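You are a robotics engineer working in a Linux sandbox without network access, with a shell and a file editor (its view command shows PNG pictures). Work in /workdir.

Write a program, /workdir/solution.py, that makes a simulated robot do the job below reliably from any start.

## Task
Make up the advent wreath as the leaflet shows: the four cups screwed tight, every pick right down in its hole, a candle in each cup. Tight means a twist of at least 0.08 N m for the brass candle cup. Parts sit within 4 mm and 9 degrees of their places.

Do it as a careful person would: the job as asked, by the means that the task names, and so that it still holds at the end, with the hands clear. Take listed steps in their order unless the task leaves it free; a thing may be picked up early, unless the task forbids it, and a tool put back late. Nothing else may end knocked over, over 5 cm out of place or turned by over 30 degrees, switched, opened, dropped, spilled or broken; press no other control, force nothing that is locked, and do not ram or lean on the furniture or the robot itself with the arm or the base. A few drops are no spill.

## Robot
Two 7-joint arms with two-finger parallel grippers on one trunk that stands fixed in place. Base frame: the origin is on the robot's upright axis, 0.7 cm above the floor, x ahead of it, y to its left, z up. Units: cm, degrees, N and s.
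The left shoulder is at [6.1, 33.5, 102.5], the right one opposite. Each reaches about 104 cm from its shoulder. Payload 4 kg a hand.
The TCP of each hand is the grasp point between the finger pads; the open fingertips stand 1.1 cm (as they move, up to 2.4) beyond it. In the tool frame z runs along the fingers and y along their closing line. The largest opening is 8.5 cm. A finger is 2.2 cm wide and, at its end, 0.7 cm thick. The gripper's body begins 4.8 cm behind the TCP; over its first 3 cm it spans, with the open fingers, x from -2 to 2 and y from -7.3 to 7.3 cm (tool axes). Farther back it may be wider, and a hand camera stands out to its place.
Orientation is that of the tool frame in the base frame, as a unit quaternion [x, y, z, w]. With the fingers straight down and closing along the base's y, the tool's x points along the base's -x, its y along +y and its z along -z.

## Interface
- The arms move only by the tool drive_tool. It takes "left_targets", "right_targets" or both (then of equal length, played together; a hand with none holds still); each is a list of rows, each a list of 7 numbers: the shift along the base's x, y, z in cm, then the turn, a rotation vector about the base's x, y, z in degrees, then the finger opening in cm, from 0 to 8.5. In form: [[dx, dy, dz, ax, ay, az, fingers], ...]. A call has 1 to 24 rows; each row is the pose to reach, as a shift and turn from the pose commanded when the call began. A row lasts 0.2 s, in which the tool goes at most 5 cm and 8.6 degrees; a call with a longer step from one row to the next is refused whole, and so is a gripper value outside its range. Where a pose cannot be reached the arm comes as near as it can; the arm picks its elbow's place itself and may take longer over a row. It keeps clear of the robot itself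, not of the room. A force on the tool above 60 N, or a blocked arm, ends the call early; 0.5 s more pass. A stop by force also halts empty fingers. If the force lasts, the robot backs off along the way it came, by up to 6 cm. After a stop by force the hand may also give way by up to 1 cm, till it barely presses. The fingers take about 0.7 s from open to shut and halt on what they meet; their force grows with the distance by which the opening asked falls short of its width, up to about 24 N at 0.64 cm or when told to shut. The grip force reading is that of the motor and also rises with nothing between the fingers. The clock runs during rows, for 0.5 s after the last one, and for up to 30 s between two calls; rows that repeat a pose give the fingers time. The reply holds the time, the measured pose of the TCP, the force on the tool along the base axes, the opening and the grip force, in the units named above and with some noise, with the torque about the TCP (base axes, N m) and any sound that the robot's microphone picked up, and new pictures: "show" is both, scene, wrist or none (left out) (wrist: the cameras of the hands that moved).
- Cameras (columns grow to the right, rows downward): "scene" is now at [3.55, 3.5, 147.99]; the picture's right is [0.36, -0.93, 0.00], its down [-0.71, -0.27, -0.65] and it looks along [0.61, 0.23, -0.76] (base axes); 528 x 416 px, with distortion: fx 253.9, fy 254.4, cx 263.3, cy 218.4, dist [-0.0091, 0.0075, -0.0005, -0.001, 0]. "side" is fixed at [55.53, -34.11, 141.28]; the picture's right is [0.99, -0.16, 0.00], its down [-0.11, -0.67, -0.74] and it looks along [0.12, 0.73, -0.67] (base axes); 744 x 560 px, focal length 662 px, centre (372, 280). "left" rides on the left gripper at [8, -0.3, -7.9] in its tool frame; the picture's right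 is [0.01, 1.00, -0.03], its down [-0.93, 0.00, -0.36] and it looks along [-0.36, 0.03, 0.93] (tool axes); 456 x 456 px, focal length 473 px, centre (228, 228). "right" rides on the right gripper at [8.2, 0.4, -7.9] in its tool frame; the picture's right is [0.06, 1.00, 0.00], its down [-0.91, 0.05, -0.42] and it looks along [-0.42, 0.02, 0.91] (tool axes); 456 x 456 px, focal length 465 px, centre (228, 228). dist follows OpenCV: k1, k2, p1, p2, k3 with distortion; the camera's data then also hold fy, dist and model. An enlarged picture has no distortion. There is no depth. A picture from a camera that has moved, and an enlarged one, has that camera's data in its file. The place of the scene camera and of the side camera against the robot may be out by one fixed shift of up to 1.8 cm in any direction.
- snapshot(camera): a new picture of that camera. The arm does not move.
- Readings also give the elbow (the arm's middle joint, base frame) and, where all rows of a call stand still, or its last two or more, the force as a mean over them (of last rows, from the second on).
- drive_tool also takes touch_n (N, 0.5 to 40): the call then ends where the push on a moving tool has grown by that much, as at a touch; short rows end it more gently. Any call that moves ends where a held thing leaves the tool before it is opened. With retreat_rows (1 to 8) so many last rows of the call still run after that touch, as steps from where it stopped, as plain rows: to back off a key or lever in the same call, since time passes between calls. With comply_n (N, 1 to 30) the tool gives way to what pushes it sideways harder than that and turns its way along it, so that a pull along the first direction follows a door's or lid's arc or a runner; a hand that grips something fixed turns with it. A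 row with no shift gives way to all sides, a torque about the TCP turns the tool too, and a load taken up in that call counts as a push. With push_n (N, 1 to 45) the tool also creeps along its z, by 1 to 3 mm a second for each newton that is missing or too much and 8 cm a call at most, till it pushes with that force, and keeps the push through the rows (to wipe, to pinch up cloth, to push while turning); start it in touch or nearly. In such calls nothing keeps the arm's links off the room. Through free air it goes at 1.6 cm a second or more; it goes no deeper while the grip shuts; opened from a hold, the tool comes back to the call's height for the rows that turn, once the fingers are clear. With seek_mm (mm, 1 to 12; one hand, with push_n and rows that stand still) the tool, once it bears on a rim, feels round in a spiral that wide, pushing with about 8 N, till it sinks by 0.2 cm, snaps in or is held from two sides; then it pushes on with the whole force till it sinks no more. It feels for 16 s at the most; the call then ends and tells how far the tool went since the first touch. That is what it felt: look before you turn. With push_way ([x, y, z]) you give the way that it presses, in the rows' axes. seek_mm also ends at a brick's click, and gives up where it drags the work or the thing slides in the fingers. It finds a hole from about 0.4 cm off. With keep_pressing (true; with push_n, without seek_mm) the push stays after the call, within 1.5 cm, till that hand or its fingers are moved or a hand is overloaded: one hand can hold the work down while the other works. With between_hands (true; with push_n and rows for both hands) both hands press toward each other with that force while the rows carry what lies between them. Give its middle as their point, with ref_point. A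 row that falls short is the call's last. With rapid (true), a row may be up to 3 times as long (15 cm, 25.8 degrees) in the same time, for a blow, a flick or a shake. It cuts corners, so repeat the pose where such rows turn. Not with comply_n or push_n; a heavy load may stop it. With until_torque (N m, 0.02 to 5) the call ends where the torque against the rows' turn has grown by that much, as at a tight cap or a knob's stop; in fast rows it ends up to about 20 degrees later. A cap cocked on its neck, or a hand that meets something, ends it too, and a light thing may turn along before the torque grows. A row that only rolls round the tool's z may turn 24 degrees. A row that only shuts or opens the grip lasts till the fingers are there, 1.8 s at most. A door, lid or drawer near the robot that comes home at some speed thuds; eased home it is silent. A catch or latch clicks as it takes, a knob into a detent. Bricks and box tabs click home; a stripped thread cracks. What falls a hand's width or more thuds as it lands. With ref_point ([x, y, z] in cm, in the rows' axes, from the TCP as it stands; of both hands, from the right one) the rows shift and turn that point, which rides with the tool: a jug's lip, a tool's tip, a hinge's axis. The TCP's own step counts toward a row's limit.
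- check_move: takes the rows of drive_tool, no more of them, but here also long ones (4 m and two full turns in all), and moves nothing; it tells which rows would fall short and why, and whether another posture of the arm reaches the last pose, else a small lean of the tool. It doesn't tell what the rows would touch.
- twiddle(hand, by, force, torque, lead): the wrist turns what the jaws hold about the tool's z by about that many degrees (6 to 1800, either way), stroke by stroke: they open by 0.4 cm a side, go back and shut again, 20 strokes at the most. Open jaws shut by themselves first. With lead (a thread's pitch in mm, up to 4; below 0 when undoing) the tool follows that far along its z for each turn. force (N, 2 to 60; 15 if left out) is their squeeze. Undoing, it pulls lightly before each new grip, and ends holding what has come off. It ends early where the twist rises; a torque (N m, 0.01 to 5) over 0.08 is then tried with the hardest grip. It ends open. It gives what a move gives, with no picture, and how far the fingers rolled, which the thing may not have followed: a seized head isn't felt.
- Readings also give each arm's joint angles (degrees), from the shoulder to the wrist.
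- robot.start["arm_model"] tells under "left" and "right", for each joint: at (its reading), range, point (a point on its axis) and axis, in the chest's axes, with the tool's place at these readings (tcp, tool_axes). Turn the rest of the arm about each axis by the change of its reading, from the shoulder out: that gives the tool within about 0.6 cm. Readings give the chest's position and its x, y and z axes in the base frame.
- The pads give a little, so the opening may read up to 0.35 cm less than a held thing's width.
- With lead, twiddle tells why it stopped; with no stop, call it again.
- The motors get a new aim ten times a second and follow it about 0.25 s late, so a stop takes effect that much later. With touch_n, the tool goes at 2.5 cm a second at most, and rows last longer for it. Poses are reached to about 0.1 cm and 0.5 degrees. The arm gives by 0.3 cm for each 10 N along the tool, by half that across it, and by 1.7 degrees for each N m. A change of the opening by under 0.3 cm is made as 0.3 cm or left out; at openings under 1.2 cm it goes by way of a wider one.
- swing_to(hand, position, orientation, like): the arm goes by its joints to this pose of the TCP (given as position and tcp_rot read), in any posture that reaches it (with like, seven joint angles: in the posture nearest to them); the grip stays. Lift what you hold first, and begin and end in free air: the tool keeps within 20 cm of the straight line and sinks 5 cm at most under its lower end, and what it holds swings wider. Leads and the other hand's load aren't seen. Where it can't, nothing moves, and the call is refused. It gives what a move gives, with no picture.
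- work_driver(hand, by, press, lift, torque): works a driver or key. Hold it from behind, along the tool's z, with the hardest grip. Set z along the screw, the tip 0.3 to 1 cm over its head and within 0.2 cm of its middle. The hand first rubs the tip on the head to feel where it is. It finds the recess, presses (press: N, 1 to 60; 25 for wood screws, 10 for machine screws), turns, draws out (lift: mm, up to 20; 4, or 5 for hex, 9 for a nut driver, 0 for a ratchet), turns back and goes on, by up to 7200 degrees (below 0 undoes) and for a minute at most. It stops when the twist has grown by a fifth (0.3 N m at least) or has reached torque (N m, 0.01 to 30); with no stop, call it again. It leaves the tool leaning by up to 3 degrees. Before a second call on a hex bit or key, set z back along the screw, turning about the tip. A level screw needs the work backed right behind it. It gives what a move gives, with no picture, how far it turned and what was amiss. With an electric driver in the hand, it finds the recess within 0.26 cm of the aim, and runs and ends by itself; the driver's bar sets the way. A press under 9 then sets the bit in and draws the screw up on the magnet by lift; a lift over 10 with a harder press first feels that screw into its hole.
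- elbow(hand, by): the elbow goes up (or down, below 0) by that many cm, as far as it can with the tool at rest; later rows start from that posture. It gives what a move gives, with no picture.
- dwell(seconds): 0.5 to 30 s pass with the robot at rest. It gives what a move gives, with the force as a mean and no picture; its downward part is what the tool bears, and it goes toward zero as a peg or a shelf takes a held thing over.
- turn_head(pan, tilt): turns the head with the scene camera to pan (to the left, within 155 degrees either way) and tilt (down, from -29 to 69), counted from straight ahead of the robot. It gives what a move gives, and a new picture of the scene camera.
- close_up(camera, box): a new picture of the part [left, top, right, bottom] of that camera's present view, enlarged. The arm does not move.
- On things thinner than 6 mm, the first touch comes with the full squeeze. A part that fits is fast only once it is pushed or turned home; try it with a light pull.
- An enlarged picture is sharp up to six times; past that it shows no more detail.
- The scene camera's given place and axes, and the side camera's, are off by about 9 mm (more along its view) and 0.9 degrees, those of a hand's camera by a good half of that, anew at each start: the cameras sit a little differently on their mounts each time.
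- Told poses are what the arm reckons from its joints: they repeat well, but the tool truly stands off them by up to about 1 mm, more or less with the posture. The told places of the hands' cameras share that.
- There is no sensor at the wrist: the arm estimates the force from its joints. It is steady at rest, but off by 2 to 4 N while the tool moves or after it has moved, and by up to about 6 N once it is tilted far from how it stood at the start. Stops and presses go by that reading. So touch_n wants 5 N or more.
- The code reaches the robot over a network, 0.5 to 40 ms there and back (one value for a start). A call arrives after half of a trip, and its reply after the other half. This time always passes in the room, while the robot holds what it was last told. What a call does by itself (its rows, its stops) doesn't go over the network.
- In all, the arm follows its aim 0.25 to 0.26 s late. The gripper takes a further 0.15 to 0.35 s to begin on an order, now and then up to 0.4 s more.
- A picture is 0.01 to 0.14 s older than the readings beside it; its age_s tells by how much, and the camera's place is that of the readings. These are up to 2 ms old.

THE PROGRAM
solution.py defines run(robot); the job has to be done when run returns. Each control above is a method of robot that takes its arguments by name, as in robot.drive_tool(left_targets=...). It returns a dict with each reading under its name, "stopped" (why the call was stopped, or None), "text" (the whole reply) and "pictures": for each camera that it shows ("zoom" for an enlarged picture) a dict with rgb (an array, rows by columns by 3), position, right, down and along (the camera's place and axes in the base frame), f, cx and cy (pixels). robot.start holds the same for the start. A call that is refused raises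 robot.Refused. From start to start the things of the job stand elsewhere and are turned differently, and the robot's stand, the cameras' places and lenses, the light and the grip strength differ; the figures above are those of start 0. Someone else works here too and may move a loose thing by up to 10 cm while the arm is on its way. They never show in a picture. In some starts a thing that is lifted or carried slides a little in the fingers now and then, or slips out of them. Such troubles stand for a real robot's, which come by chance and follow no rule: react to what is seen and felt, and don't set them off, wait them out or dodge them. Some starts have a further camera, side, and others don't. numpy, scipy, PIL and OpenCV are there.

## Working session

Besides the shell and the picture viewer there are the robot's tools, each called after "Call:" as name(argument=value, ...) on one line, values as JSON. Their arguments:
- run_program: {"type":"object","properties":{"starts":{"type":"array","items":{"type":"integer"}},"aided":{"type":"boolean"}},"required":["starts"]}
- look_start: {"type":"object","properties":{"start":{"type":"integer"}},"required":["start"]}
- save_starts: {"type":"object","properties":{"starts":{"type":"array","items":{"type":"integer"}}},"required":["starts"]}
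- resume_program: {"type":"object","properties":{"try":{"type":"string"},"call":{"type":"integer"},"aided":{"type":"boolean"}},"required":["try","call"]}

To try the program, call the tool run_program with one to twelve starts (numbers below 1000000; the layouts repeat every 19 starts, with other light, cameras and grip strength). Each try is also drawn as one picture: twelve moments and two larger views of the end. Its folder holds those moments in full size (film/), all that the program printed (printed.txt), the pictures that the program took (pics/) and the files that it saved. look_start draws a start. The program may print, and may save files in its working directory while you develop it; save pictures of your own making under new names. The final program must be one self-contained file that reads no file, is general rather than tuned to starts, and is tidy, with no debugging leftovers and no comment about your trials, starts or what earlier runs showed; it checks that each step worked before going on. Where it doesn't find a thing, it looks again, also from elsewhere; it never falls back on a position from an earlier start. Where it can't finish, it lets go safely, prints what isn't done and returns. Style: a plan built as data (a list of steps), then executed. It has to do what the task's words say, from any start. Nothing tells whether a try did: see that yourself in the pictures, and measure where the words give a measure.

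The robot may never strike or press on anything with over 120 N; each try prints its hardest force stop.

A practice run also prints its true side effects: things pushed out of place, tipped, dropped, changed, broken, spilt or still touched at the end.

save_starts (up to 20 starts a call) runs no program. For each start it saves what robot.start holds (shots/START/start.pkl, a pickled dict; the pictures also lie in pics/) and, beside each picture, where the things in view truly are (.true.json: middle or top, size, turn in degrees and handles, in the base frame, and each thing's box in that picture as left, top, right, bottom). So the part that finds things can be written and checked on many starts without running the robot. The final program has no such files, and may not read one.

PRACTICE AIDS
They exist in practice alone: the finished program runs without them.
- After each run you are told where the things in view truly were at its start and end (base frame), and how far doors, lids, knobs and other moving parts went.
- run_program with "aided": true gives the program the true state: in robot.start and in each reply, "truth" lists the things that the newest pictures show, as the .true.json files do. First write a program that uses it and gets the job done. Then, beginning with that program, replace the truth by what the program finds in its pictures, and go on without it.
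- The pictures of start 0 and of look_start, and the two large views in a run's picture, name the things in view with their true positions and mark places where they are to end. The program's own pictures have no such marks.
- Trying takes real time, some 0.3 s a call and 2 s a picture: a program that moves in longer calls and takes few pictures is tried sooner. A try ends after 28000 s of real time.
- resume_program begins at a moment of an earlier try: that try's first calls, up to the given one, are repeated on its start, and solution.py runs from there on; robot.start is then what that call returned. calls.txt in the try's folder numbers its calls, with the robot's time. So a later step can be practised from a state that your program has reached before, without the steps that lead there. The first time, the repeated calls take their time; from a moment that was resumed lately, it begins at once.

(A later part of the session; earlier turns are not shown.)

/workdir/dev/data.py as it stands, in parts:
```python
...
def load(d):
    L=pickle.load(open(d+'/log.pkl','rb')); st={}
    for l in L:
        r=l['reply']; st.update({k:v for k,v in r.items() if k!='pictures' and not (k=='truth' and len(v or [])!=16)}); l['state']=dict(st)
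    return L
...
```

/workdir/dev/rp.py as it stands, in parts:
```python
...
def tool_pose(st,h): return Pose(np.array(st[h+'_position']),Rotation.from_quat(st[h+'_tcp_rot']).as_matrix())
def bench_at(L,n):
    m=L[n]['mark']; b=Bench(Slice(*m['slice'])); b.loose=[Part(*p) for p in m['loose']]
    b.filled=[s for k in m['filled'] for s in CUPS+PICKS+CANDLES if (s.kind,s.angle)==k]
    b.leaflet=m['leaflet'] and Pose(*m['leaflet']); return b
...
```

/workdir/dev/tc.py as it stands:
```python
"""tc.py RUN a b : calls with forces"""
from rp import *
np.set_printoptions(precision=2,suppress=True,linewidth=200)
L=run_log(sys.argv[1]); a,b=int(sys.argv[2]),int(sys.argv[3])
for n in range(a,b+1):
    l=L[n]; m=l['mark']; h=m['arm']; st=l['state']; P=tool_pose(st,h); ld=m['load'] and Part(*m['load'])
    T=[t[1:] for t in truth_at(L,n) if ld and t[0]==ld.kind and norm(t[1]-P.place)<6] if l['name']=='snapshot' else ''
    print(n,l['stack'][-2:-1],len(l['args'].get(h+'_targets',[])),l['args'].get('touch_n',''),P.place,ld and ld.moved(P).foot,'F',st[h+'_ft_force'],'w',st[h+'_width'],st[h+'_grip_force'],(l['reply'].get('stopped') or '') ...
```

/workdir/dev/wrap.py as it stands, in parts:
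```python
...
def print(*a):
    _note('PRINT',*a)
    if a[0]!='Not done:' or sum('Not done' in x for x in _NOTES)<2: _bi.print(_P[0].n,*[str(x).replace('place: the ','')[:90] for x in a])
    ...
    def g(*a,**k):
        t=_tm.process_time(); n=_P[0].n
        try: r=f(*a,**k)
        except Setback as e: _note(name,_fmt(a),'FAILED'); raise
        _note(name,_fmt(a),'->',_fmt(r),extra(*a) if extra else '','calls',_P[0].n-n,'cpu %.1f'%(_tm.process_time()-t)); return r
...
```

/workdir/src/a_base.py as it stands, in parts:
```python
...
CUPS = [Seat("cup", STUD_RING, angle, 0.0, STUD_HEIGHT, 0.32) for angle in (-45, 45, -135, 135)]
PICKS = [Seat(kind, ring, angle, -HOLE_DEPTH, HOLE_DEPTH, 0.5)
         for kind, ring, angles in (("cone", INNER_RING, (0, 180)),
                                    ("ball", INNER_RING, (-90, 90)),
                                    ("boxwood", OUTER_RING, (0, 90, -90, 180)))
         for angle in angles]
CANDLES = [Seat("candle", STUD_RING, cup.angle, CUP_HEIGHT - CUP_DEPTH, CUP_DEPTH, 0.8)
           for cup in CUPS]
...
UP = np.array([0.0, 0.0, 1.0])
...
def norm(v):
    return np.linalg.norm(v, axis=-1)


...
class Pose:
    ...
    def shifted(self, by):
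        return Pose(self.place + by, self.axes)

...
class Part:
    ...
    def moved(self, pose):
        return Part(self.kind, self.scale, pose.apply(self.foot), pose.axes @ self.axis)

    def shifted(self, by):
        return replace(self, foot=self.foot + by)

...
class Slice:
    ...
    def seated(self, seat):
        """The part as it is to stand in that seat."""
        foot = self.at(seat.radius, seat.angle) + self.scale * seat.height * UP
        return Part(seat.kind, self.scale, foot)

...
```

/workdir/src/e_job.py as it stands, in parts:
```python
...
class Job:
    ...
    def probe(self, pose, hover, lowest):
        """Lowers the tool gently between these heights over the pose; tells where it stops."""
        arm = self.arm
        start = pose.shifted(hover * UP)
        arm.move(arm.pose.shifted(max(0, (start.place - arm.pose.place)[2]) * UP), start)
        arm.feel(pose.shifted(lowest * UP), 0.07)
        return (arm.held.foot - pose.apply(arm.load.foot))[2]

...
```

View /workdir/v/h.png

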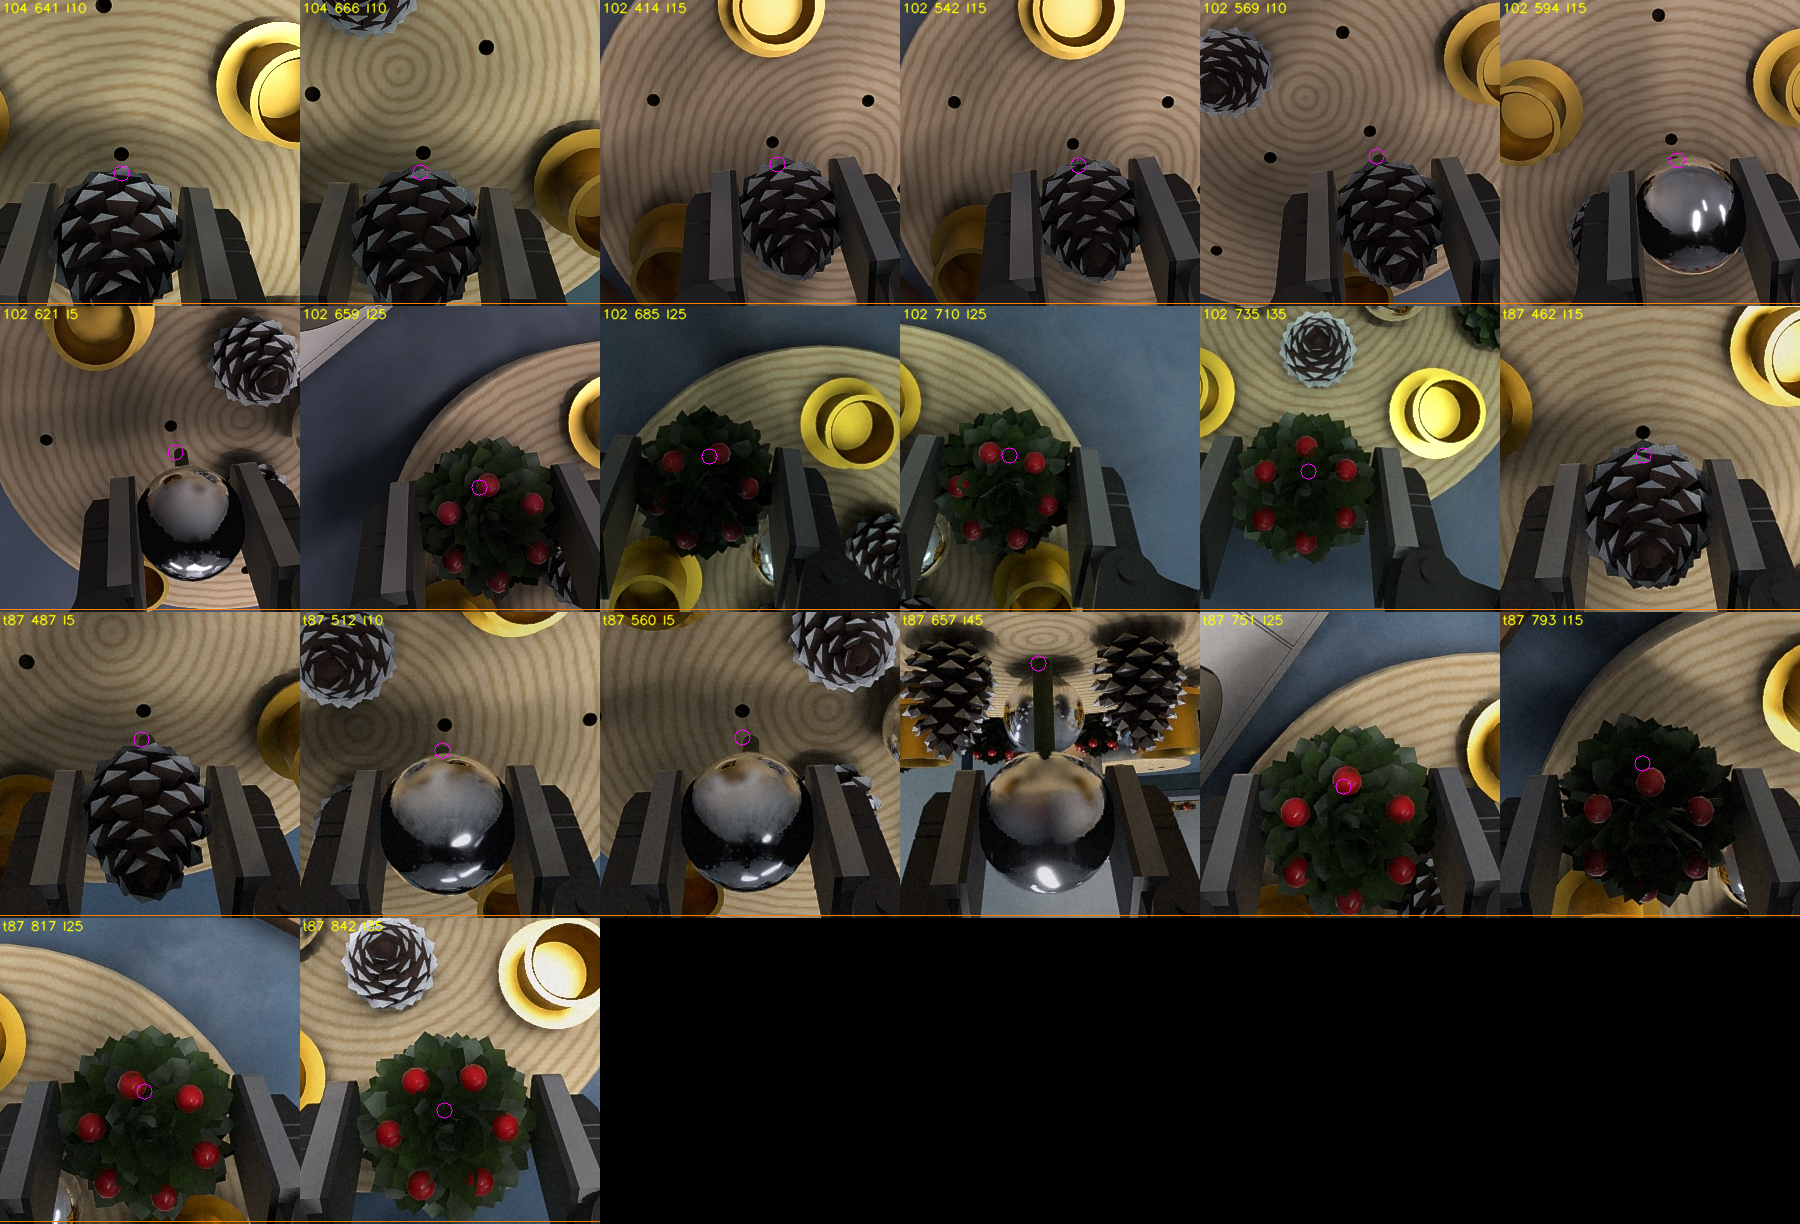

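```bash
cd /workdir && cat > dev/t_probe.py <<'E'
from rp import *
import pickle
from multiprocessing import Pool
def one(d):
    L=load(d); out=[]; cur=[]
    for n,l in enumerate(L+[dict(stack=[],args={})]):
        if 'insert' in l['stack']:
            if l['mark']['load']: cur.append(n)
        elif cur:
            m=L[cur[-1]]['mark']; h=m['arm']; ld=Part(*m['load']); b=bench_at(L,cur[0]); f0=ld.moved(tool_pose(L[cur[-1]]['state'],h)).foot
            seat=min((s for s in CUPS+PICKS+CANDLES if s.kind==ld.kind),key=lambda s:norm((b.slice.seated(s).foot-f0)[:2])); g=b.slice.seated(seat)
            rows=[]
            for k in cur:
                if L[k]['name']!='drive_tool': continue
                st=L[k]['state']; rel=lambda P:ld.moved(P).foot-g.foot-UP*seat.depth*g.scale
                aim=Pose(*L[k]['mark']['aim']); end=aim.shifted(np.array(L[k]['args'][h+'_targets'][-1][:3]))
                rows.append(dict(n=k,touch=L[k]['args'].get('touch_n'),rows=len(L[k]['args'][h+'_targets']),pos=rel(tool_pose(st,h)),end=rel(end),F=np.array(st[h+'_ft_force']),w=st[h+'_width'],stop=L[k]['reply'].get('stopped')))
            out.append(dict(run=d.split('/')[-1],kind=ld.kind,angle=seat.angle,lean=tool_pose(L[cur[0]]['state'],h).lean,rows=rows,scale=g.scale)); cur=[]
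    return out
if __name__=='__main__':
    R=sum(Pool(2).map(one,[d for p in sys.argv[1:] for d in sorted(glob.glob('/workdir/runs/'+p))]),[])
    pickle.dump(R,open('/tmp/probe.pkl','wb'))
E
cd dev && python3 t_probe.py '021*' '025*' && cat > /tmp/p2.py <<'E'
import pickle,numpy as np,collections
np.set_printoptions(precision=2,suppress=True,linewidth=200)
R=pickle.load(open('/tmp/probe.pkl','rb'))
C=collections.defaultdict(list)
for r in R:
    P=[]
    for a,b in zip(r['rows'],r['rows'][1:]):
        if b['touch']==6:
            if a['touch']==6: P[-1].append(b)
            else: P.append([a,b])
    r['P']=P
    if not P: continue
    p=P[0]; pre=p[-2]['F'][2]-p[0]['F'][2] if len(p)>2 else 0
    r['pre']=pre; r['slip']=np.linalg.norm((p[-1]['pos']-p[-1]['end'])[:2])
    C[r['kind']].append(len(P)-1)
for k,v in C.items(): print(k,sorted(collections.Counter(v).items()))
for lo,hi in ((-9,2.5),(2.5,30)):
    for ks in (('cone','ball'),('boxwood',),('cup',)):
        x=[r for r in R if r['P'] and r['kind'] in ks and lo<r['pre']<=hi]
        if x: print(lo,hi,ks,len(x),'first try %.2f'%np.mean([len(r['P'])==2 for r in x]),'>4: %d'%sum(len(r['P'])>5 for r in x),'slip',np.percentile([r['slip'] for r in x],[50,90,100]))
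print(collections.Counter(__import__('re').sub(r'[\d.]+','#',x['stop'] or '') for r in R for x in r['rows'] if x['touch']))
for r in R:
    if len(r['P'])>5: print(r['run'],r['kind'],r['rows'][0]['n'],round(r['lean']),len(r['P']),'pre %.1f'%r['pre'],' '.join('(%.2f %.2f %.2f %.0f)'%(*p[-1]['pos'],p[-1]['F'][2]-p[0]['F'][2]) for p in r['P'][:9]))
E
python3 /tmp/p2.py
```

```text
cup [(1, 60), (2, 17), (3, 9), (4, 5), (5, 3), (9, 1), (14, 1), (50, 1)]
cone [(1, 36), (2, 7), (3, 1), (4, 2), (5, 1), (24, 1), (50, 2)]
ball [(1, 40), (2, 3), (3, 1), (5, 1), (27, 1), (31, 1)]
boxwood [(1, 81), (2, 6), (4, 1), (5, 3), (23, 1)]
candle [(1, 87), (2, 2), (3, 2), (5, 1)]
-9 2.5 ('cone', 'ball') 57 first try 0.82 >4: 3 slip [0.04 0.09 0.14]
-9 2.5 ('boxwood',) 47 first try 0.79 >4: 3 slip [0.05 0.1  0.15]
-9 2.5 ('cup',) 73 first try 0.60 >4: 6 slip [0.04 0.08 0.13]
2.5 30 ('cone', 'ball') 40 first try 0.72 >4: 4 slip [0.07 0.13 0.32]
2.5 30 ('boxwood',) 45 first try 0.98 >4: 1 slip [0.08 0.14 0.17]
2.5 30 ('cup',) 24 first try 0.67 >4: 0 slip [0.04 0.07 0.14]
Counter({'': 851, "stopped in row # (left hand): the force on the tool changed by as much as was asked; the commanded pose now lies on the row's line, as far along as the tool got": 793, "stopped in row # (right hand): the force on the tool changed by as much as was asked; the commanded pose now lies on the row's line, as far along as the tool got": 313, 'stopped in row # (left hand): the held thing left the tool; the commanded pose is now the measured one': 1})
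021_start83 cup 57 25 6 pre 2.0 (0.24 -0.44 0.13 0) (-0.03 -0.06 -0.01 -1) (0.11 -0.00 0.09 6) (-0.11 0.03 0.10 1) (0.07 0.16 0.11 4) (-0.10 -0.13 -0.29 2)
021_start83 boxwood 569 25 6 pre 2.3 (0.53 -0.26 -0.05 2) (0.01 0.01 -0.03 1) (-0.11 -0.10 -0.04 2) (0.08 0.18 -0.04 2) (0.11 -0.08 -0.04 0) (-0.12 0.11 -1.02 1)
021_start86 cup 264 0 6 pre 1.0 (-0.14 -0.52 -0.10 2) (-0.06 0.02 -0.22 -0) (0.11 -0.05 -0.09 1) (-0.00 0.04 -0.16 0) (0.00 -0.07 -0.10 0) (-0.23 0.06 -0.50 1)
021_start88 cup 185 15 15 pre 0.2 (-0.15 -0.52 -0.25 1) (0.00 -0.07 -0.24 2) (-0.16 -0.00 -0.32 2) (0.11 0.11 -0.24 2) (-0.01 0.04 -0.24 3) (0.21 -0.10 -0.26 6) (-0.08 0.08 -0.24 3) (0.10 -0.03 -0.23 2) (-0.01 -0.14 -0.25 1)
021_start91 cone 476 15 6 pre 0.0 (0.18 -0.53 0.16 2) (-0.02 0.01 0.14 1) (0.13 -0.04 0.15 2) (-0.09 -0.04 0.08 -0) (0.07 0.07 0.12 4) (-0.03 -0.15 -0.88 2)
021_start92 ball 447 15 6 pre 3.4 (-0.57 -0.12 -0.05 2) (0.00 0.03 -0.05 2) (-0.02 -0.08 -0.07 1) (-0.07 0.07 -0.08 1) (0.10 -0.09 -0.09 1) (0.12 0.16 -0.97 1)
025_start102 cup 170 15 6 pre -0.3 (-0.14 -0.55 -0.25 0) (-0.03 -0.06 -0.36 0) (0.08 0.03 -0.26 1) (-0.10 0.11 -0.26 2) (0.10 -0.12 -0.26 5) (-0.16 -0.06 -0.66 1)
025_start102 cone 413 15 51 pre -0.4 (-0.41 -0.39 -0.16 -1) (-0.00 0.02 -0.15 -0) (0.08 -0.07 -0.32 -0) (-0.15 0.05 -0.15 1) (0.08 0.15 -0.17 1) (-0.01 -0.06 -0.53 1) (-0.13 0.11 -0.15 1) (0.13 0.00 -0.21 0) (0.02 -0.10 -0.54 -1)
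025_start103 cone 411 5 25 pre 2.9 (-0.25 -0.56 -0.06 2) (-0.02 0.08 -0.08 2) (0.12 -0.04 -0.11 2) (-0.02 -0.07 -0.12 1) (-0.24 0.06 -0.14 3) (-0.09 0.03 -0.13 1) (0.12 0.02 -0.15 2) (0.09 -0.20 -0.16 2) (-0.07 0.20 -0.15 2)
025_start104 cup 404 5 51 pre 2.3 (0.06 -0.49 -0.08 2) (0.01 -0.16 -0.17 5) (0.00 -0.15 -0.15 2) (-0.00 -0.06 -0.01 0) (-0.02 0.15 0.31 0) (0.10 -0.01 0.08 3) (-0.16 -0.04 -0.10 2) (-0.12 -0.07 -0.11 0) (0.12 -0.17 -0.19 -3)
025_start104 cone 665 10 51 pre 4.4 (0.16 -0.66 -0.00 -0) (0.05 0.05 -0.03 1) (-0.06 -0.01 -0.01 2) (0.11 -0.14 -0.04 2) (-0.05 0.10 -0.09 -1) (0.16 -0.04 -0.14 0) (-0.03 -0.06 -0.19 0) (-0.24 0.04 -0.23 2) (-0.05 -0.11 -0.22 2)
025_start107 boxwood 690 15 6 pre 5.0 (0.30 -0.59 0.24 -0) (0.03 0.00 0.24 -1) (-0.08 -0.01 0.21 -0) (0.14 0.07 0.24 -0) (-0.03 -0.12 0.24 1) (-0.06 0.13 -0.47 1)
025_start108 candle 695 25 6 pre 0.5 (0.19 -0.57 0.19 1) (-0.06 -0.05 -0.60 3) (0.10 0.01 0.16 0) (-0.11 0.09 0.18 0) (0.04 0.09 0.17 0) (-0.03 -0.06 -0.72 1)
025_start110 boxwood 676 20 24 pre 1.6 (0.25 -0.45 -0.13 2) (-0.06 -0.01 -0.14 3) (0.13 0.04 -0.13 2) (-0.02 -0.00 -0.15 -0) (0.08 -0.20 -0.14 1) (-0.02 0.16 -0.16 0) (-0.11 -0.06 -0.16 -1) (0.10 -0.10 -0.11 2) (-0.25 0.07 -0.23 3)
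025_start87 cup 309 5 10 pre -1.0 (-0.10 -0.54 -0.40 0) (-0.03 -0.05 -0.40 1) (0.17 0.10 -0.42 3) (-0.04 0.09 -0.57 1) (0.09 0.03 -0.23 0) (-0.12 -0.05 -0.05 2) (0.09 -0.16 -0.09 2) (-0.20 0.08 -0.07 3) (0.19 -0.02 -0.08 -0)
025_start87 ball 559 5 28 pre -0.5 (0.02 -0.54 -0.38 1) (-0.07 0.03 -0.41 2) (0.06 -0.02 -0.43 0) (-0.09 -0.13 -0.41 1) (0.10 0.08 -0.42 1) (-0.13 0.02 -0.39 0) (0.19 -0.08 -0.39 2) (0.01 0.17 -0.42 2) (0.03 -0.18 -0.41 -1)
025_start87 ball 656 45 32 pre 2.7 (0.58 0.00 -0.23 3) (0.01 -0.02 -0.22 0) (0.01 0.12 -0.21 2) (-0.01 -0.12 -0.25 -0) (-0.13 0.02 -0.23 1) (0.06 -0.01 -0.24 2) (0.18 -0.16 -0.22 1) (0.12 0.13 -0.23 2) (-0.12 -0.16 -0.20 1)
025_start87 boxwood 750 25 6 pre 1.6 (-0.24 -0.48 -0.21 2) (-0.06 0.03 -0.21 2) (0.05 -0.06 -0.24 1) (0.13 0.08 -0.22 1) (-0.02 0.12 0.20 0) (-0.06 -0.15 -0.85 -1)
```

```bash
cd /workdir && cat > /tmp/p3.py <<'E'
import pickle,numpy as np,collections
np.set_printoptions(precision=3,suppress=True,linewidth=200)
R=pickle.load(open('/tmp/probe.pkl','rb'))
D=[];E=[];G=[];N=[]
for r in R:
    for z,a,b in zip(r['rows'],r['rows'][1:],r['rows'][2:]):
        if a['touch'] and a['stop'] and not b['touch']:
            t=(a['pos'][2]-z['pos'][2])/(a['end'][2]-z['pos'][2]); line=z['pos']+t*(a['end']-z['pos'])
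            D.append(a['pos']-line); E.append(b['pos']-b['end']); G.append(a['F']-z['F'])
        if a['touch'] and not a['stop'] and a['pos'][2]>0.6: N.append(a['pos']-a['end'])
D,E,G,N=map(np.array,(D,E,G,N)); d=np.linalg.norm(D,axis=1)
for lo,hi in ((0,.03),(.03,.06),(.06,.1),(.1,.15),(.15,1)):
    k=(d>lo)&(d<=hi); print(lo,hi,k.sum(),'slope',(D[k]*E[k]).sum()/(D[k]**2).sum(),'E mean',E[k].mean(0),'sd',E[k].std(0))
print('free',N.mean(0),N.std(0))
E
python3 /tmp/p3.py; cd dev; python3 tc.py 025_start110 672 730 | cut -c1-150 | grep -v move; python3 tc.py 025_start103 408 463 | cut -c1-150 | grep -v move
```

```text
0 0.03 250 slope -0.8980852659546515 E mean [-0.015 -0.    -0.013] sd [0.056 0.055 0.034]
0.03 0.06 237 slope -0.741601580954435 E mean [-0.022  0.003 -0.011] sd [0.054 0.056 0.039]
0.06 0.1 148 slope -0.6114342433292974 E mean [-0.035 -0.003 -0.016] sd [0.06  0.062 0.042]
0.1 0.15 51 slope -0.66418557146262 E mean [-0.046  0.022 -0.01 ] sd [0.067 0.087 0.045]
0.15 1 28 slope -0.42831962799141554 E mean [-0.013  0.084 -0.006] sd [0.078 0.119 0.051]
free [ 0.013 -0.006 -0.003] [0.042 0.042 0.049]
673 ['look'] 0  [ 51.53 -22.2   83.54] [ 51.92 -22.12  78.49] F [2.2, 2.3, -3.0] w 4.64 43.0  [(array([ 51.9, -22.2,  81.4]), 7, 22.0)]
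675 ['look'] 0  [73.63 -5.56 87.12] [74.02 -5.41 82.07] F [-0.1, 1.4, 0.1] w 4.52 40.2  [(array([74. , -5.5, 85.1]), 7, 26.0)]
677 ['look'] 0  [ 78.24 -10.21  86.86] [ 78.64 -10.05  81.81] F [2.2, 1.2, -1.1] w 4.52 40.7  [(array([ 78.6, -10.1,  84.8]), 7, 26.0)]
679 ['feel'] 24 6 [ 78.45 -10.6   84.62] [ 78.84 -10.44  79.57] F [-0.3, 1.0, 0.1] w 4.52 40.6  
680 ['feel'] 14 6 [ 78.45 -10.6   84.61] [ 78.84 -10.44  79.56] F [0.8, 1.5, 0.4] w 4.52 39.9 stopped in row 8 (right hand): the force on the tool cha
682 ['feel'] 15 6 [ 78.17 -10.19  84.6 ] [ 78.54 -10.    79.55] F [0.0, 1.6, 1.2] w 4.52 40.5 stopped in row 12 (right hand): the force on the tool ch
684 ['feel'] 15 6 [ 78.32 -10.08  84.61] [78.72 -9.94 79.56] F [0.5, 1.1, 0.1] w 4.52 40.4 stopped in row 13 (right hand): the force on the tool chang
686 ['feel'] 16 6 [ 78.21 -10.19  84.59] [78.58 -9.99 79.54] F [2.4, 0.9, -0.1] w 4.52 40.6 stopped in row 14 (right hand): the force on the tool chan
688 ['feel'] 16 6 [ 78.27 -10.32  84.6 ] [ 78.67 -10.18  79.55] F [1.0, 0.5, -1.0] w 4.52 40.6 stopped in row 14 (right hand): the force on the tool c
690 ['feel'] 15 6 [ 78.21 -10.03  84.58] [78.58 -9.83 79.53] F [-1.9, 2.1, -1.7] w 4.52 40.4 stopped in row 10 (right hand): the force on the tool cha
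692 ['feel'] 16 6 [ 78.09 -10.21  84.58] [ 78.48 -10.04  79.53] F [0.6, 0.7, -2.1] w 4.52 40.2 stopped in row 15 (right hand): the force on the tool c
694 ['feel'] 16 6 [ 78.34 -10.26  84.63] [ 78.7  -10.08  79.58] F [-0.1, 0.8, 0.2] w 4.52 40.3 stopped in row 13 (right hand): the force on the tool c
696 ['feel'] 15 6 [ 77.95 -10.08  84.51] [78.34 -9.91 79.46] F [0.6, 1.5, -0.4] w 4.52 40.5 stopped in row 12 (right hand): the force on the tool chan
698 ['feel'] 15 6 [78.42 -9.99 84.62] [78.81 -9.83 79.57] F [-0.1, 1.3, -0.5] w 4.52 39.9 stopped in row 15 (right hand): the force on the tool change
700 ['feel'] 16 6 [ 78.04 -10.32  84.6 ] [ 78.42 -10.15  79.55] F [0.5, -0.2, -0.6] w 4.52 40.3 stopped in row 11 (right hand): the force on the tool 
702 ['feel'] 15 6 [ 78.47 -10.12  84.6 ] [78.85 -9.95 79.55] F [0.3, 1.3, -0.4] w 4.52 39.6 stopped in row 11 (right hand): the force on the tool chan
704 ['feel'] 16 6 [ 78.03 -10.06  84.57] [78.42 -9.92 79.52] F [0.4, 2.1, -1.2] w 4.52 40.1 stopped in row 14 (right hand): the force on the tool chan
706 ['feel'] 15 6 [ 78.31 -10.05  84.6 ] [78.65 -9.89 79.55] F [-1.3, 0.2, -2.1] w 4.52 40.0 stopped in row 15 (right hand): the force on the tool cha
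708 ['feel'] 16 6 [ 78.13 -10.32  84.6 ] [ 78.52 -10.13  79.55] F [2.0, -0.4, -0.8] w 4.52 39.9 stopped in row 13 (right hand): the force on the tool 
710 ['feel'] 15 6 [ 77.97 -10.27  84.59] [ 78.35 -10.13  79.54] F [-0.2, 1.3, -0.1] w 4.52 39.4 stopped in row 10 (right hand): the force on the tool 
712 ['feel'] 16 6 [ 78.41 -10.21  84.61] [ 78.79 -10.03  79.56] F [2.0, 1.3, -2.0] w 4.52 39.6 stopped in row 16 (right hand): the force on the tool c
714 ['feel'] 15 6 [78.32 -9.92 84.59] [78.7  -9.78 79.54] F [1.1, 0.2, -1.5] w 4.52 39.9 stopped in row 13 (right hand): the force on the tool change 
716 ['feel'] 16 6 [78.07 -9.97 84.58] [78.45 -9.78 79.53] F [1.2, 1.4, -1.8] w 4.52 39.4 stopped in row 13 (right hand): the force on the tool change 
718 ['feel'] 16 6 [78.63 -9.96 84.62] [79.01 -9.81 79.57] F [0.5, 1.6, 1.2] w 4.52 38.8 stopped in row 13 (right hand): the force on the tool change 
720 ['feel'] 16 6 [ 77.83 -10.32  84.59] [ 78.22 -10.12  79.54] F [0.9, -0.6, -0.5] w 4.52 39.5 stopped in row 14 (right hand): the force on the tool 
722 ['feel'] 16 6 [ 78.15 -10.4   84.6 ] [ 78.53 -10.25  79.55] F [1.0, 0.7, 0.7] w 4.48 39.7 stopped in row 10 (right hand): the force on the tool ch
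724 ['feel'] 15 6 [ 78.44 -10.3   84.59] [ 78.83 -10.14  79.54] F [0.1, 1.4, -2.1] w 4.48 39.4 stopped in row 14 (right hand): the force on the tool c
726 ['feel'] 16 6 [ 77.93 -10.1   84.  ] [78.33 -9.91 78.96] F [2.7, 1.9, -0.2] w 4.48 39.4  
727 ['feel'] 16 9 [ 78.   -10.11  83.57] [78.39 -9.94 78.52] F [2.7, 3.4, -1.8] w 4.48 39.5 stopped in row 8 (right hand): the force on the tool chang
728 ['fingers'] 1  [ 77.99 -10.22  83.68] None F [1.8, 1.0, -2.3] w 5.52 0.0  
730 ['fingers'] 1  [ 77.99 -10.27  89.3 ] None F [1.9, 1.2, -1.4] w 6.52 0.1  
408 ['look'] 0  [54.07 19.36 83.39] [54.18 19.33 78.13] F [-1.0, -2.4, -1.1] w 3.2 32.7  [(array([54.1, 19.4, 81.3]), 0, 179.0)]
410 ['look'] 0  [64.2   0.42 87.12] [64.3   0.37 81.86] F [-1.0, -1.1, -0.2] w 3.2 33.5  [(array([64.2,  0.5, 85. ]), 1, 161.0)]
412 ['look'] 0  [63.66 -1.53 86.37] [63.71 -1.57 81.11] F [-0.1, -1.9, 0.7] w 3.2 32.9  [(array([63.7, -1.5, 84.3]), 1, 161.0)]
414 ['feel'] 24 6 [63.42 -2.11 84.35] [63.48 -2.16 79.09] F [-0.2, -1.2, 1.4] w 3.2 32.9  
415 ['feel'] 16 6 [63.45 -2.14 84.34] [63.54 -2.21 79.08] F [-0.5, -2.1, 0.1] w 3.2 32.9 stopped in row 9 (left hand): the force on the tool changed  
417 ['feel'] 15 6 [63.71 -1.56 84.32] [63.76 -1.58 79.06] F [-2.5, -1.7, 1.4] w 3.16 33.1 stopped in row 12 (left hand): the force on the tool changed
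419 ['feel'] 15 6 [63.83 -1.64 84.29] [63.9  -1.7  79.03] F [-1.2, 1.0, 1.5] w 3.16 32.5 stopped in row 12 (left hand): the force on the tool changed 
421 ['feel'] 16 6 [63.68 -1.69 84.28] [63.77 -1.73 79.02] F [-0.9, -0.2, -0.2] w 3.08 32.5 stopped in row 13 (left hand): the force on the tool change
423 ['feel'] 16 6 [63.45 -1.57 84.26] [63.54 -1.6  79.  ] F [0.1, -2.2, 1.1] w 3.08 33.0 stopped in row 11 (left hand): the force on the tool changed 
425 ['feel'] 15 6 [63.65 -1.6  84.27] [63.69 -1.63 79.01] F [-1.5, -1.0, 0.3] w 3.08 33.6 stopped in row 15 (left hand): the force on the tool changed
427 ['feel'] 15 6 [63.81 -1.58 84.25] [63.9  -1.63 78.99] F [-1.6, -0.9, -0.2] w 3.08 33.1 stopped in row 12 (left hand): the force on the tool change
429 ['feel'] 15 6 [63.78 -1.8  84.24] [63.87 -1.85 78.98] F [-1.2, -1.7, 1.1] w 3.04 33.3 stopped in row 12 (left hand): the force on the tool changed
431 ['feel'] 15 6 [63.65 -1.4  84.25] [63.71 -1.45 78.99] F [-0.3, -1.9, 1.4] w 3.04 32.9 stopped in row 12 (left hand): the force on the tool changed
433 ['feel'] 16 6 [63.59 -1.69 84.25] [63.68 -1.75 78.99] F [-0.3, -1.9, 1.2] w 3.04 32.8 stopped in row 14 (left hand): the force on the tool changed
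435 ['feel'] 15 6 [63.8  -1.49 84.24] [63.88 -1.54 78.98] F [0.2, -0.4, 0.3] w 3.04 33.0 stopped in row 14 (left hand): the force on the tool changed 
437 ['feel'] 16 6 [63.99 -1.75 84.23] [64.07 -1.8  78.97] F [-0.6, -1.1, 2.3] w 3.04 32.9 stopped in row 15 (left hand): the force on the tool changed
439 ['feel'] 16 6 [63.49 -1.44 84.25] [63.55 -1.46 78.99] F [-0.2, -1.5, 1.2] w 3.04 33.1 stopped in row 13 (left hand): the force on the tool changed
441 ['feel'] 16 6 [63.92 -1.56 84.24] [64.01 -1.62 78.98] F [0.7, -2.1, 1.3] w 3.04 32.7 stopped in row 11 (left hand): the force on the tool changed 
443 ['feel'] 16 6 [63.71 -1.81 84.25] [63.75 -1.81 78.99] F [0.2, -1.5, 1.0] w 3.04 32.5 stopped in row 10 (left hand): the force on the tool changed 
445 ['feel'] 16 6 [63.5  -1.7  84.26] [63.59 -1.76 79.  ] F [-0.9, -1.1, -0.4] w 3.04 32.5 stopped in row 13 (left hand): the force on the tool change
447 ['feel'] 15 6 [63.79 -1.38 84.25] [63.83 -1.44 78.99] F [-0.7, -0.3, 0.9] w 3.04 32.7 stopped in row 12 (left hand): the force on the tool changed
449 ['feel'] 15 6 [63.82 -1.78 84.23] [63.9  -1.8  78.97] F [-0.6, -0.6, 0.7] w 3.04 32.7 stopped in row 10 (left hand): the force on the tool changed
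451 ['feel'] 15 6 [63.56 -1.49 84.27] [63.65 -1.56 79.01] F [0.7, -2.6, 1.7] w 3.04 33.3 stopped in row 13 (left hand): the force on the tool changed 
453 ['feel'] 15 6 [63.31 -1.36 84.27] [63.4  -1.43 79.01] F [-0.9, -1.6, 0.4] w 3.04 32.7 stopped in row 12 (left hand): the force on the tool changed
455 ['feel'] 15 6 [63.97 -1.89 84.23] [64.02 -1.92 78.97] F [0.3, -0.5, 1.7] w 3.04 32.9 stopped in row 12 (left hand): the force on the tool changed 
457 ['feel'] 16 6 [64.17 -1.89 83.76] [64.27 -1.98 78.5 ] F [1.8, -4.2, 1.7] w 3.04 32.2  
459 ['feel'] 14 6 [63.63 -1.88 84.25] [63.69 -1.92 78.99] F [-1.6, -0.7, 0.1] w 3.04 33.0 stopped in row 12 (left hand): the force on the tool changed
461 ['feel'] 15 6 [63.86 -1.38 84.27] [63.98 -1.42 79.01] F [-1.5, -0.2, 0.0] w 3.04 32.8 stopped in row 13 (left hand): the force on the tool changed
463 ['feel'] 15 6 [63.4  -1.64 84.15] [63.47 -1.7  78.89] F [0.1, -1.5, -0.2] w 0.0 26.8 stopped in row 9 (left hand): the held thing left the tool;  
```

```bash
cd /workdir && cat > /tmp/p4.py <<'E'
import pickle,numpy as np,collections,re
np.set_printoptions(precision=2,suppress=True,linewidth=200)
R=pickle.load(open('/tmp/probe.pkl','rb'))
A=[];B=[];C=[];O=[];K=[]
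for r in R:
    first=True; rim=None
    for z,a in zip(r['rows'],r['rows'][1:]):
        if a['touch']!=6: continue
        if a['stop']:
            if rim is None: rim=a['pos'][2]
            row=int(re.search(r'row (\d+)',a['stop']).group(1)); cmd=z['pos'][2]+(a['end'][2]-z['pos'][2])*(row-.5)/a['rows']
            if not z['touch']: O.append(a['pos'][2]-cmd)
        elif r['kind']=='candle' and a['pos'][2]>.8: (B if z['touch'] else A).append(a['F']-z['F'])
        elif rim is not None and r['kind']!='cup' and a['pos'][2]<rim-.5: C.append(a['F']-z['F'])
        elif rim is None and a['pos'][2]-a['end'][2]>.12: K.append((a['pos'][2]-a['end'][2],a['F'][2]-z['F'][2],np.linalg.norm((a['pos']-a['end'])[:2])))
for n,X in (('first',A),('same dir',B),('in hole',C)):
    X=np.array(X); print(n,len(X),'Fz',np.percentile(X[:,2],[0,1,10,50,90,99,100]),'|F|',np.percentile(np.linalg.norm(X,axis=1),[50,90,99,100]))
print('overtravel at stop',np.percentile(O,[1,10,50,90,99]))
K=np.array(K)
for lo in (.12,.2,.3,.4): 
    k=(K[:,0]>lo)&(K[:,0]<lo+.1); print(lo,k.sum(),K[k].mean(0),K[k].std(0))
E
python3 /tmp/p4.py; cat src/b3_parts.py
```

```text
first 93 Fz [-2.7  -2.61 -0.86  0.4   1.88  2.62  2.9 ] |F| [1.49 2.68 3.42 4.42]
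same dir 90 Fz [-2.8  -2.71 -1.21  0.    1.21  2.2   5.4 ] |F| [1.42 2.48 3.56 5.54]
in hole 293 Fz [-2.1  -1.41 -0.7   1.    2.7   5.02  5.8 ] |F| [1.87 3.8  5.41 5.99]
overtravel at stop [-0.05  0.26  0.42  0.55  0.63]
0.12 36 [0.17 3.09 0.05] [0.03 1.01 0.02]
0.2 44 [0.25 3.72 0.05] [0.03 0.97 0.03]
0.3 35 [0.35 4.17 0.06] [0.03 0.91 0.03]
0.4 10 [0.45 4.55 0.09] [0.03 0.94 0.03]
# ---------------------------------------------------------------- seeing the parts
# The ways in which a fit may move a part: each is a shift and a turn.
SLIDE = [(1, 0, 0, 0, 0, 0), (0, 1, 0, 0, 0, 0)]
RISE = [(0, 0, 0.7, 0, 0, 0)]
LEAN = [(0, 0, 0, 25, 0, 0), (0, 0, 0, 0, 25, 0), (0, 0, 0, 0, 0, 25)]


def pieces_in_view(view, part):
    """Each piece's material and surface, nearest first; an upright part's lowest is hidden."""
    pieces = [(material, part.rings(32, steps).reshape(-1, 3))
              for material, steps in part.pieces[int(part.upright):]]
    return pieces[::-1] if (view.pose.place - part.middle) @ part.axis > 0 else pieces


def outline(view, part):
    """The part's edges in the picture, piece by piece: (material, points, outward directions)."""
    nearer = []
    for material, cloud in pieces_in_view(view, part):
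        order = cv2.convexHull(np.float32(view.project(cloud)), returnPoints=False).ravel()
        corners = cloud[np.r_[order, order[0]]] - view.pose.place
        sides = unit(np.cross(corners[1:], corners[:-1]))
        lengths = np.r_[0, np.cumsum(norm(np.diff(unit(corners), axis=0)) * norm(corners[1:]))]
        at = np.arange(0.05, lengths[-1], 0.2)
        rays = np.stack([np.interp(at, lengths, values) for values in corners.T], -1)
        shown = view.shows(rays + view.pose.place)
        for other in nearer:
            shown &= (rays @ other.T).max(axis=1) > 0.03
        nearer.append(sides)
        if shown.any():
            outward = sides[np.searchsorted(lengths, at[shown]) - 1]
            yield material, rays[shown] + view.pose.place, outward


def match(view, material, points, outward, width):
    """How much the picture looks like an edge of that material at each point, up to 2.

    Silver mirrors its surroundings at its rim, so its colour counts for little."""
    on = view.project(points)
    step = view.project(points + width * outward) - on
    right, down = np.moveaxis(unit(step), -1, 0)
    grain, stuff = sample(view.grain, on), view.stuff[material]
    change = sample(stuff, on - step) - sample(stuff, on + step)
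    return (grain[..., 0] * (right ** 2 - down ** 2) + grain[..., 1] * 2 * right * down
            + change * (0.2 if material == "silver" else 1.0))


def fitted(part, views, ways, reaches=(0.6, 0.4, 0.25, 0.15, 0.1, 0.06)):
    """The part, moved in those ways till its edges match the pictures."""
    scatter = np.random.default_rng(0).normal(size=(100, len(ways)))
    scatter = np.vstack([scatter, -scatter])
    for reach in reaches:
        shifts, leans = np.hsplit(reach * scatter @ ways, 2)
        leans = leans - np.outer(leans @ part.axis, part.axis)
        scores = -1e-3 * norm(scatter)
        for view in views:
            for material, points, outward in outline(view, part):
                moved = (points - part.middle) @ turn(-leans) + part.middle + shifts[:, None]
                scores += match(view, material, moved, outward, 0.1 + 0.7 * reach).sum(axis=1)
        best = np.argsort(-scores)[:4]
        shift, lean = shifts[best].mean(axis=0), leans[best].mean(axis=0)
        part = part.moved(Pose(shift, np.eye(3)).turned(lean, part.middle + shift))
    return part


def coverage(view, part):
    """The area of the part's picture in square cm, and how much of it shows the right material."""
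    free, sums = view.clear > 0, np.zeros(2)
    for material, cloud in pieces_in_view(view, part):
        mask = free & (view.mask([cloud]) > 0)
        sums += np.count_nonzero(mask), view.stuff[material][mask].sum()
        free &= ~mask
    return sums / view.pixels_per_cm(part.middle) ** 2


def edge_support(view, part):
    """The length of the part's edges in the picture in cm, and the sum of their match."""
    matches = np.concatenate([match(view, *piece, 0.2) for piece in outline(view, part)] + [[0]])
    return 0.2 * np.array([len(matches), matches.sum()])


def sharpness(views, part):
    """The mean match of the part's edges."""
    length, matched = np.sum([edge_support(view, part) for view in views], axis=0)
    return matched / length


def merit(views, part):
    """How well the part, just so, accounts for the pictures."""
    total = 0.0
    for view in views:
        total += coverage(view, part) @ [-1, 2] + edge_support(view, part) @ [-0.5, 1]
        if part.kind == "boxwood":
            berries = np.vdot(view.mask([part.skin()]), view.stuff["wax"])
            facing = unit(view.pose.place - part.middle) @ part.axis
            total += 3 * facing * (min(berries / view.pixels_per_cm(part.middle) ** 2, 1.5) - 0.7)
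    return total / len(views)


def glitters_like(kind, view, point):
    """Balls and cones are both grey: a ball is smooth but for its glints, a cone is all tips."""
    if kind not in ("ball", "cone"):
        return True
    size = view.pixels_per_cm(point)
    blue = cv2.getRectSubPix(view.tones, (int(1.8 * size),) * 2, tuple(view.project(point)))[..., 2]
    sparkle = np.percentile(cv2.morphologyEx(blue, cv2.MORPH_TOPHAT, disc(size)), 97)
    common, rare = np.log(np.percentile(abs(blue - blurred(blue, 0.08 * size)), [55, 99]) + 1e-5)
    return sparkle > 0.33 and (blue.max() + 0.31 * rare - 0.68 * common > 1.88) == (kind == "ball")


def in_sight(view, part, share=0.8):
    return view.shows(part.rings(8, part.pieces[-1][1])).mean() > share


def is_there(views, part):
    """Whether the pictures show the part; a ball mirrors its surroundings, so less will do."""
    share, edges = (0.3, 0.25) if part.kind == "ball" else (0.4, 0.6)
    area, right = np.sum([coverage(view, part) for view in views], axis=0)
    return right > share * area and sharpness(views, part) > edges


def slippage(before, now, part):
    """How far the held part has slid down since the earlier picture of the same hand."""
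    before, now = (replace(now, rgb=view.rgb, blockers=now.blockers[:2]) for view in (before, now))
    points, slides = part.skin(96), np.arange(0, 2.5, 0.1)
    was, found = [sample(view.grain, view.project(cloud)) * view.shows(cloud)[..., None]
                  for view, cloud in ((before, points), (now, points - slides[:, None, None] * UP))]
    return slides[np.argmax((was * found).sum(axis=(1, 2)) * (1 - 0.05 * slides))]


def roundness(view, radius):
    """How well a circle of so many pixels round each pixel follows the picture's edges."""
    down, right = np.mgrid[-int(radius) - 3:int(radius) + 4, -int(radius) - 3:int(radius) + 4]
    ring = ramp(abs(np.hypot(right, down) / radius - 0.95), 0.12, 0.0)
    doubled = 2 * np.arctan2(down, right)
    return sum(cv2.filter2D(view.grain[..., i] * view.clear, -1, ring * wave(doubled) / ring.sum())
               for i, wave in enumerate((np.cos, np.sin)))


def blobs(view, part):
    """The pixels at which a part like this one, about as far away, may be."""
    radius = part.radius * view.pixels_per_cm(part.middle)
    stuff = view.stuff[part.pieces[-1][0]] * view.clear
    amount = blurred(stuff, 0.4 * radius)
    likeness = amount - cv2.blur(stuff, (int(5 * radius),) * 2) + roundness(view, radius)
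    return peaks(np.where((amount > 0.4) & (likeness > 0.55), likeness, 0), radius, 10)


def rested(part, view, pixel, levels):
    """The part on the pixel's ray, in each way that it can rest on one of the levels."""
    return [part.shifted(view.on_level(pixel, level + anchor[2] - part.lowest) - anchor)
            for level, anchor in product(levels, part.anchors)]


def recognise(views, like, pixel, levels):
    """The part of that kind at this pixel of the first view, or None.

    It is taken to stand upright unless another posture fits clearly better."""
    def placed(axis):
        return max(rested(replace(like, axis=axis), views[0], pixel, levels),
                   key=lambda part: sum(coverage(view, part) @ [-0.4, 1] for view in views))

    ways, worth = SLIDE + RISE * (len(views) > 1), partial(merit, views)
    best = fitted(placed(UP), views, ways)
    if len(views) > 1 or sharpness(views, best) < 1.15:
        axes = [turn(circle(tilt, 12)) @ UP for tilt in SHAPES[like.kind].rests]
        rough = sorted((fitted(placed(axis), views, ways + LEAN, (0.5, 0.3))
                        for axis in np.vstack(axes)), key=worth)
        other = max((fitted(part, views, ways + LEAN) for part in rough[-3:] + [best]), key=worth)
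        if other.upright:
            best = max(best, fitted(other.stood_up(), views, ways), key=worth)
        if worth(other) > worth(best) + 2.5:
            best = other
    if is_there(views, best) and any(glitters_like(best.kind, view, best.middle) for view in views):
        return best
    return None
```

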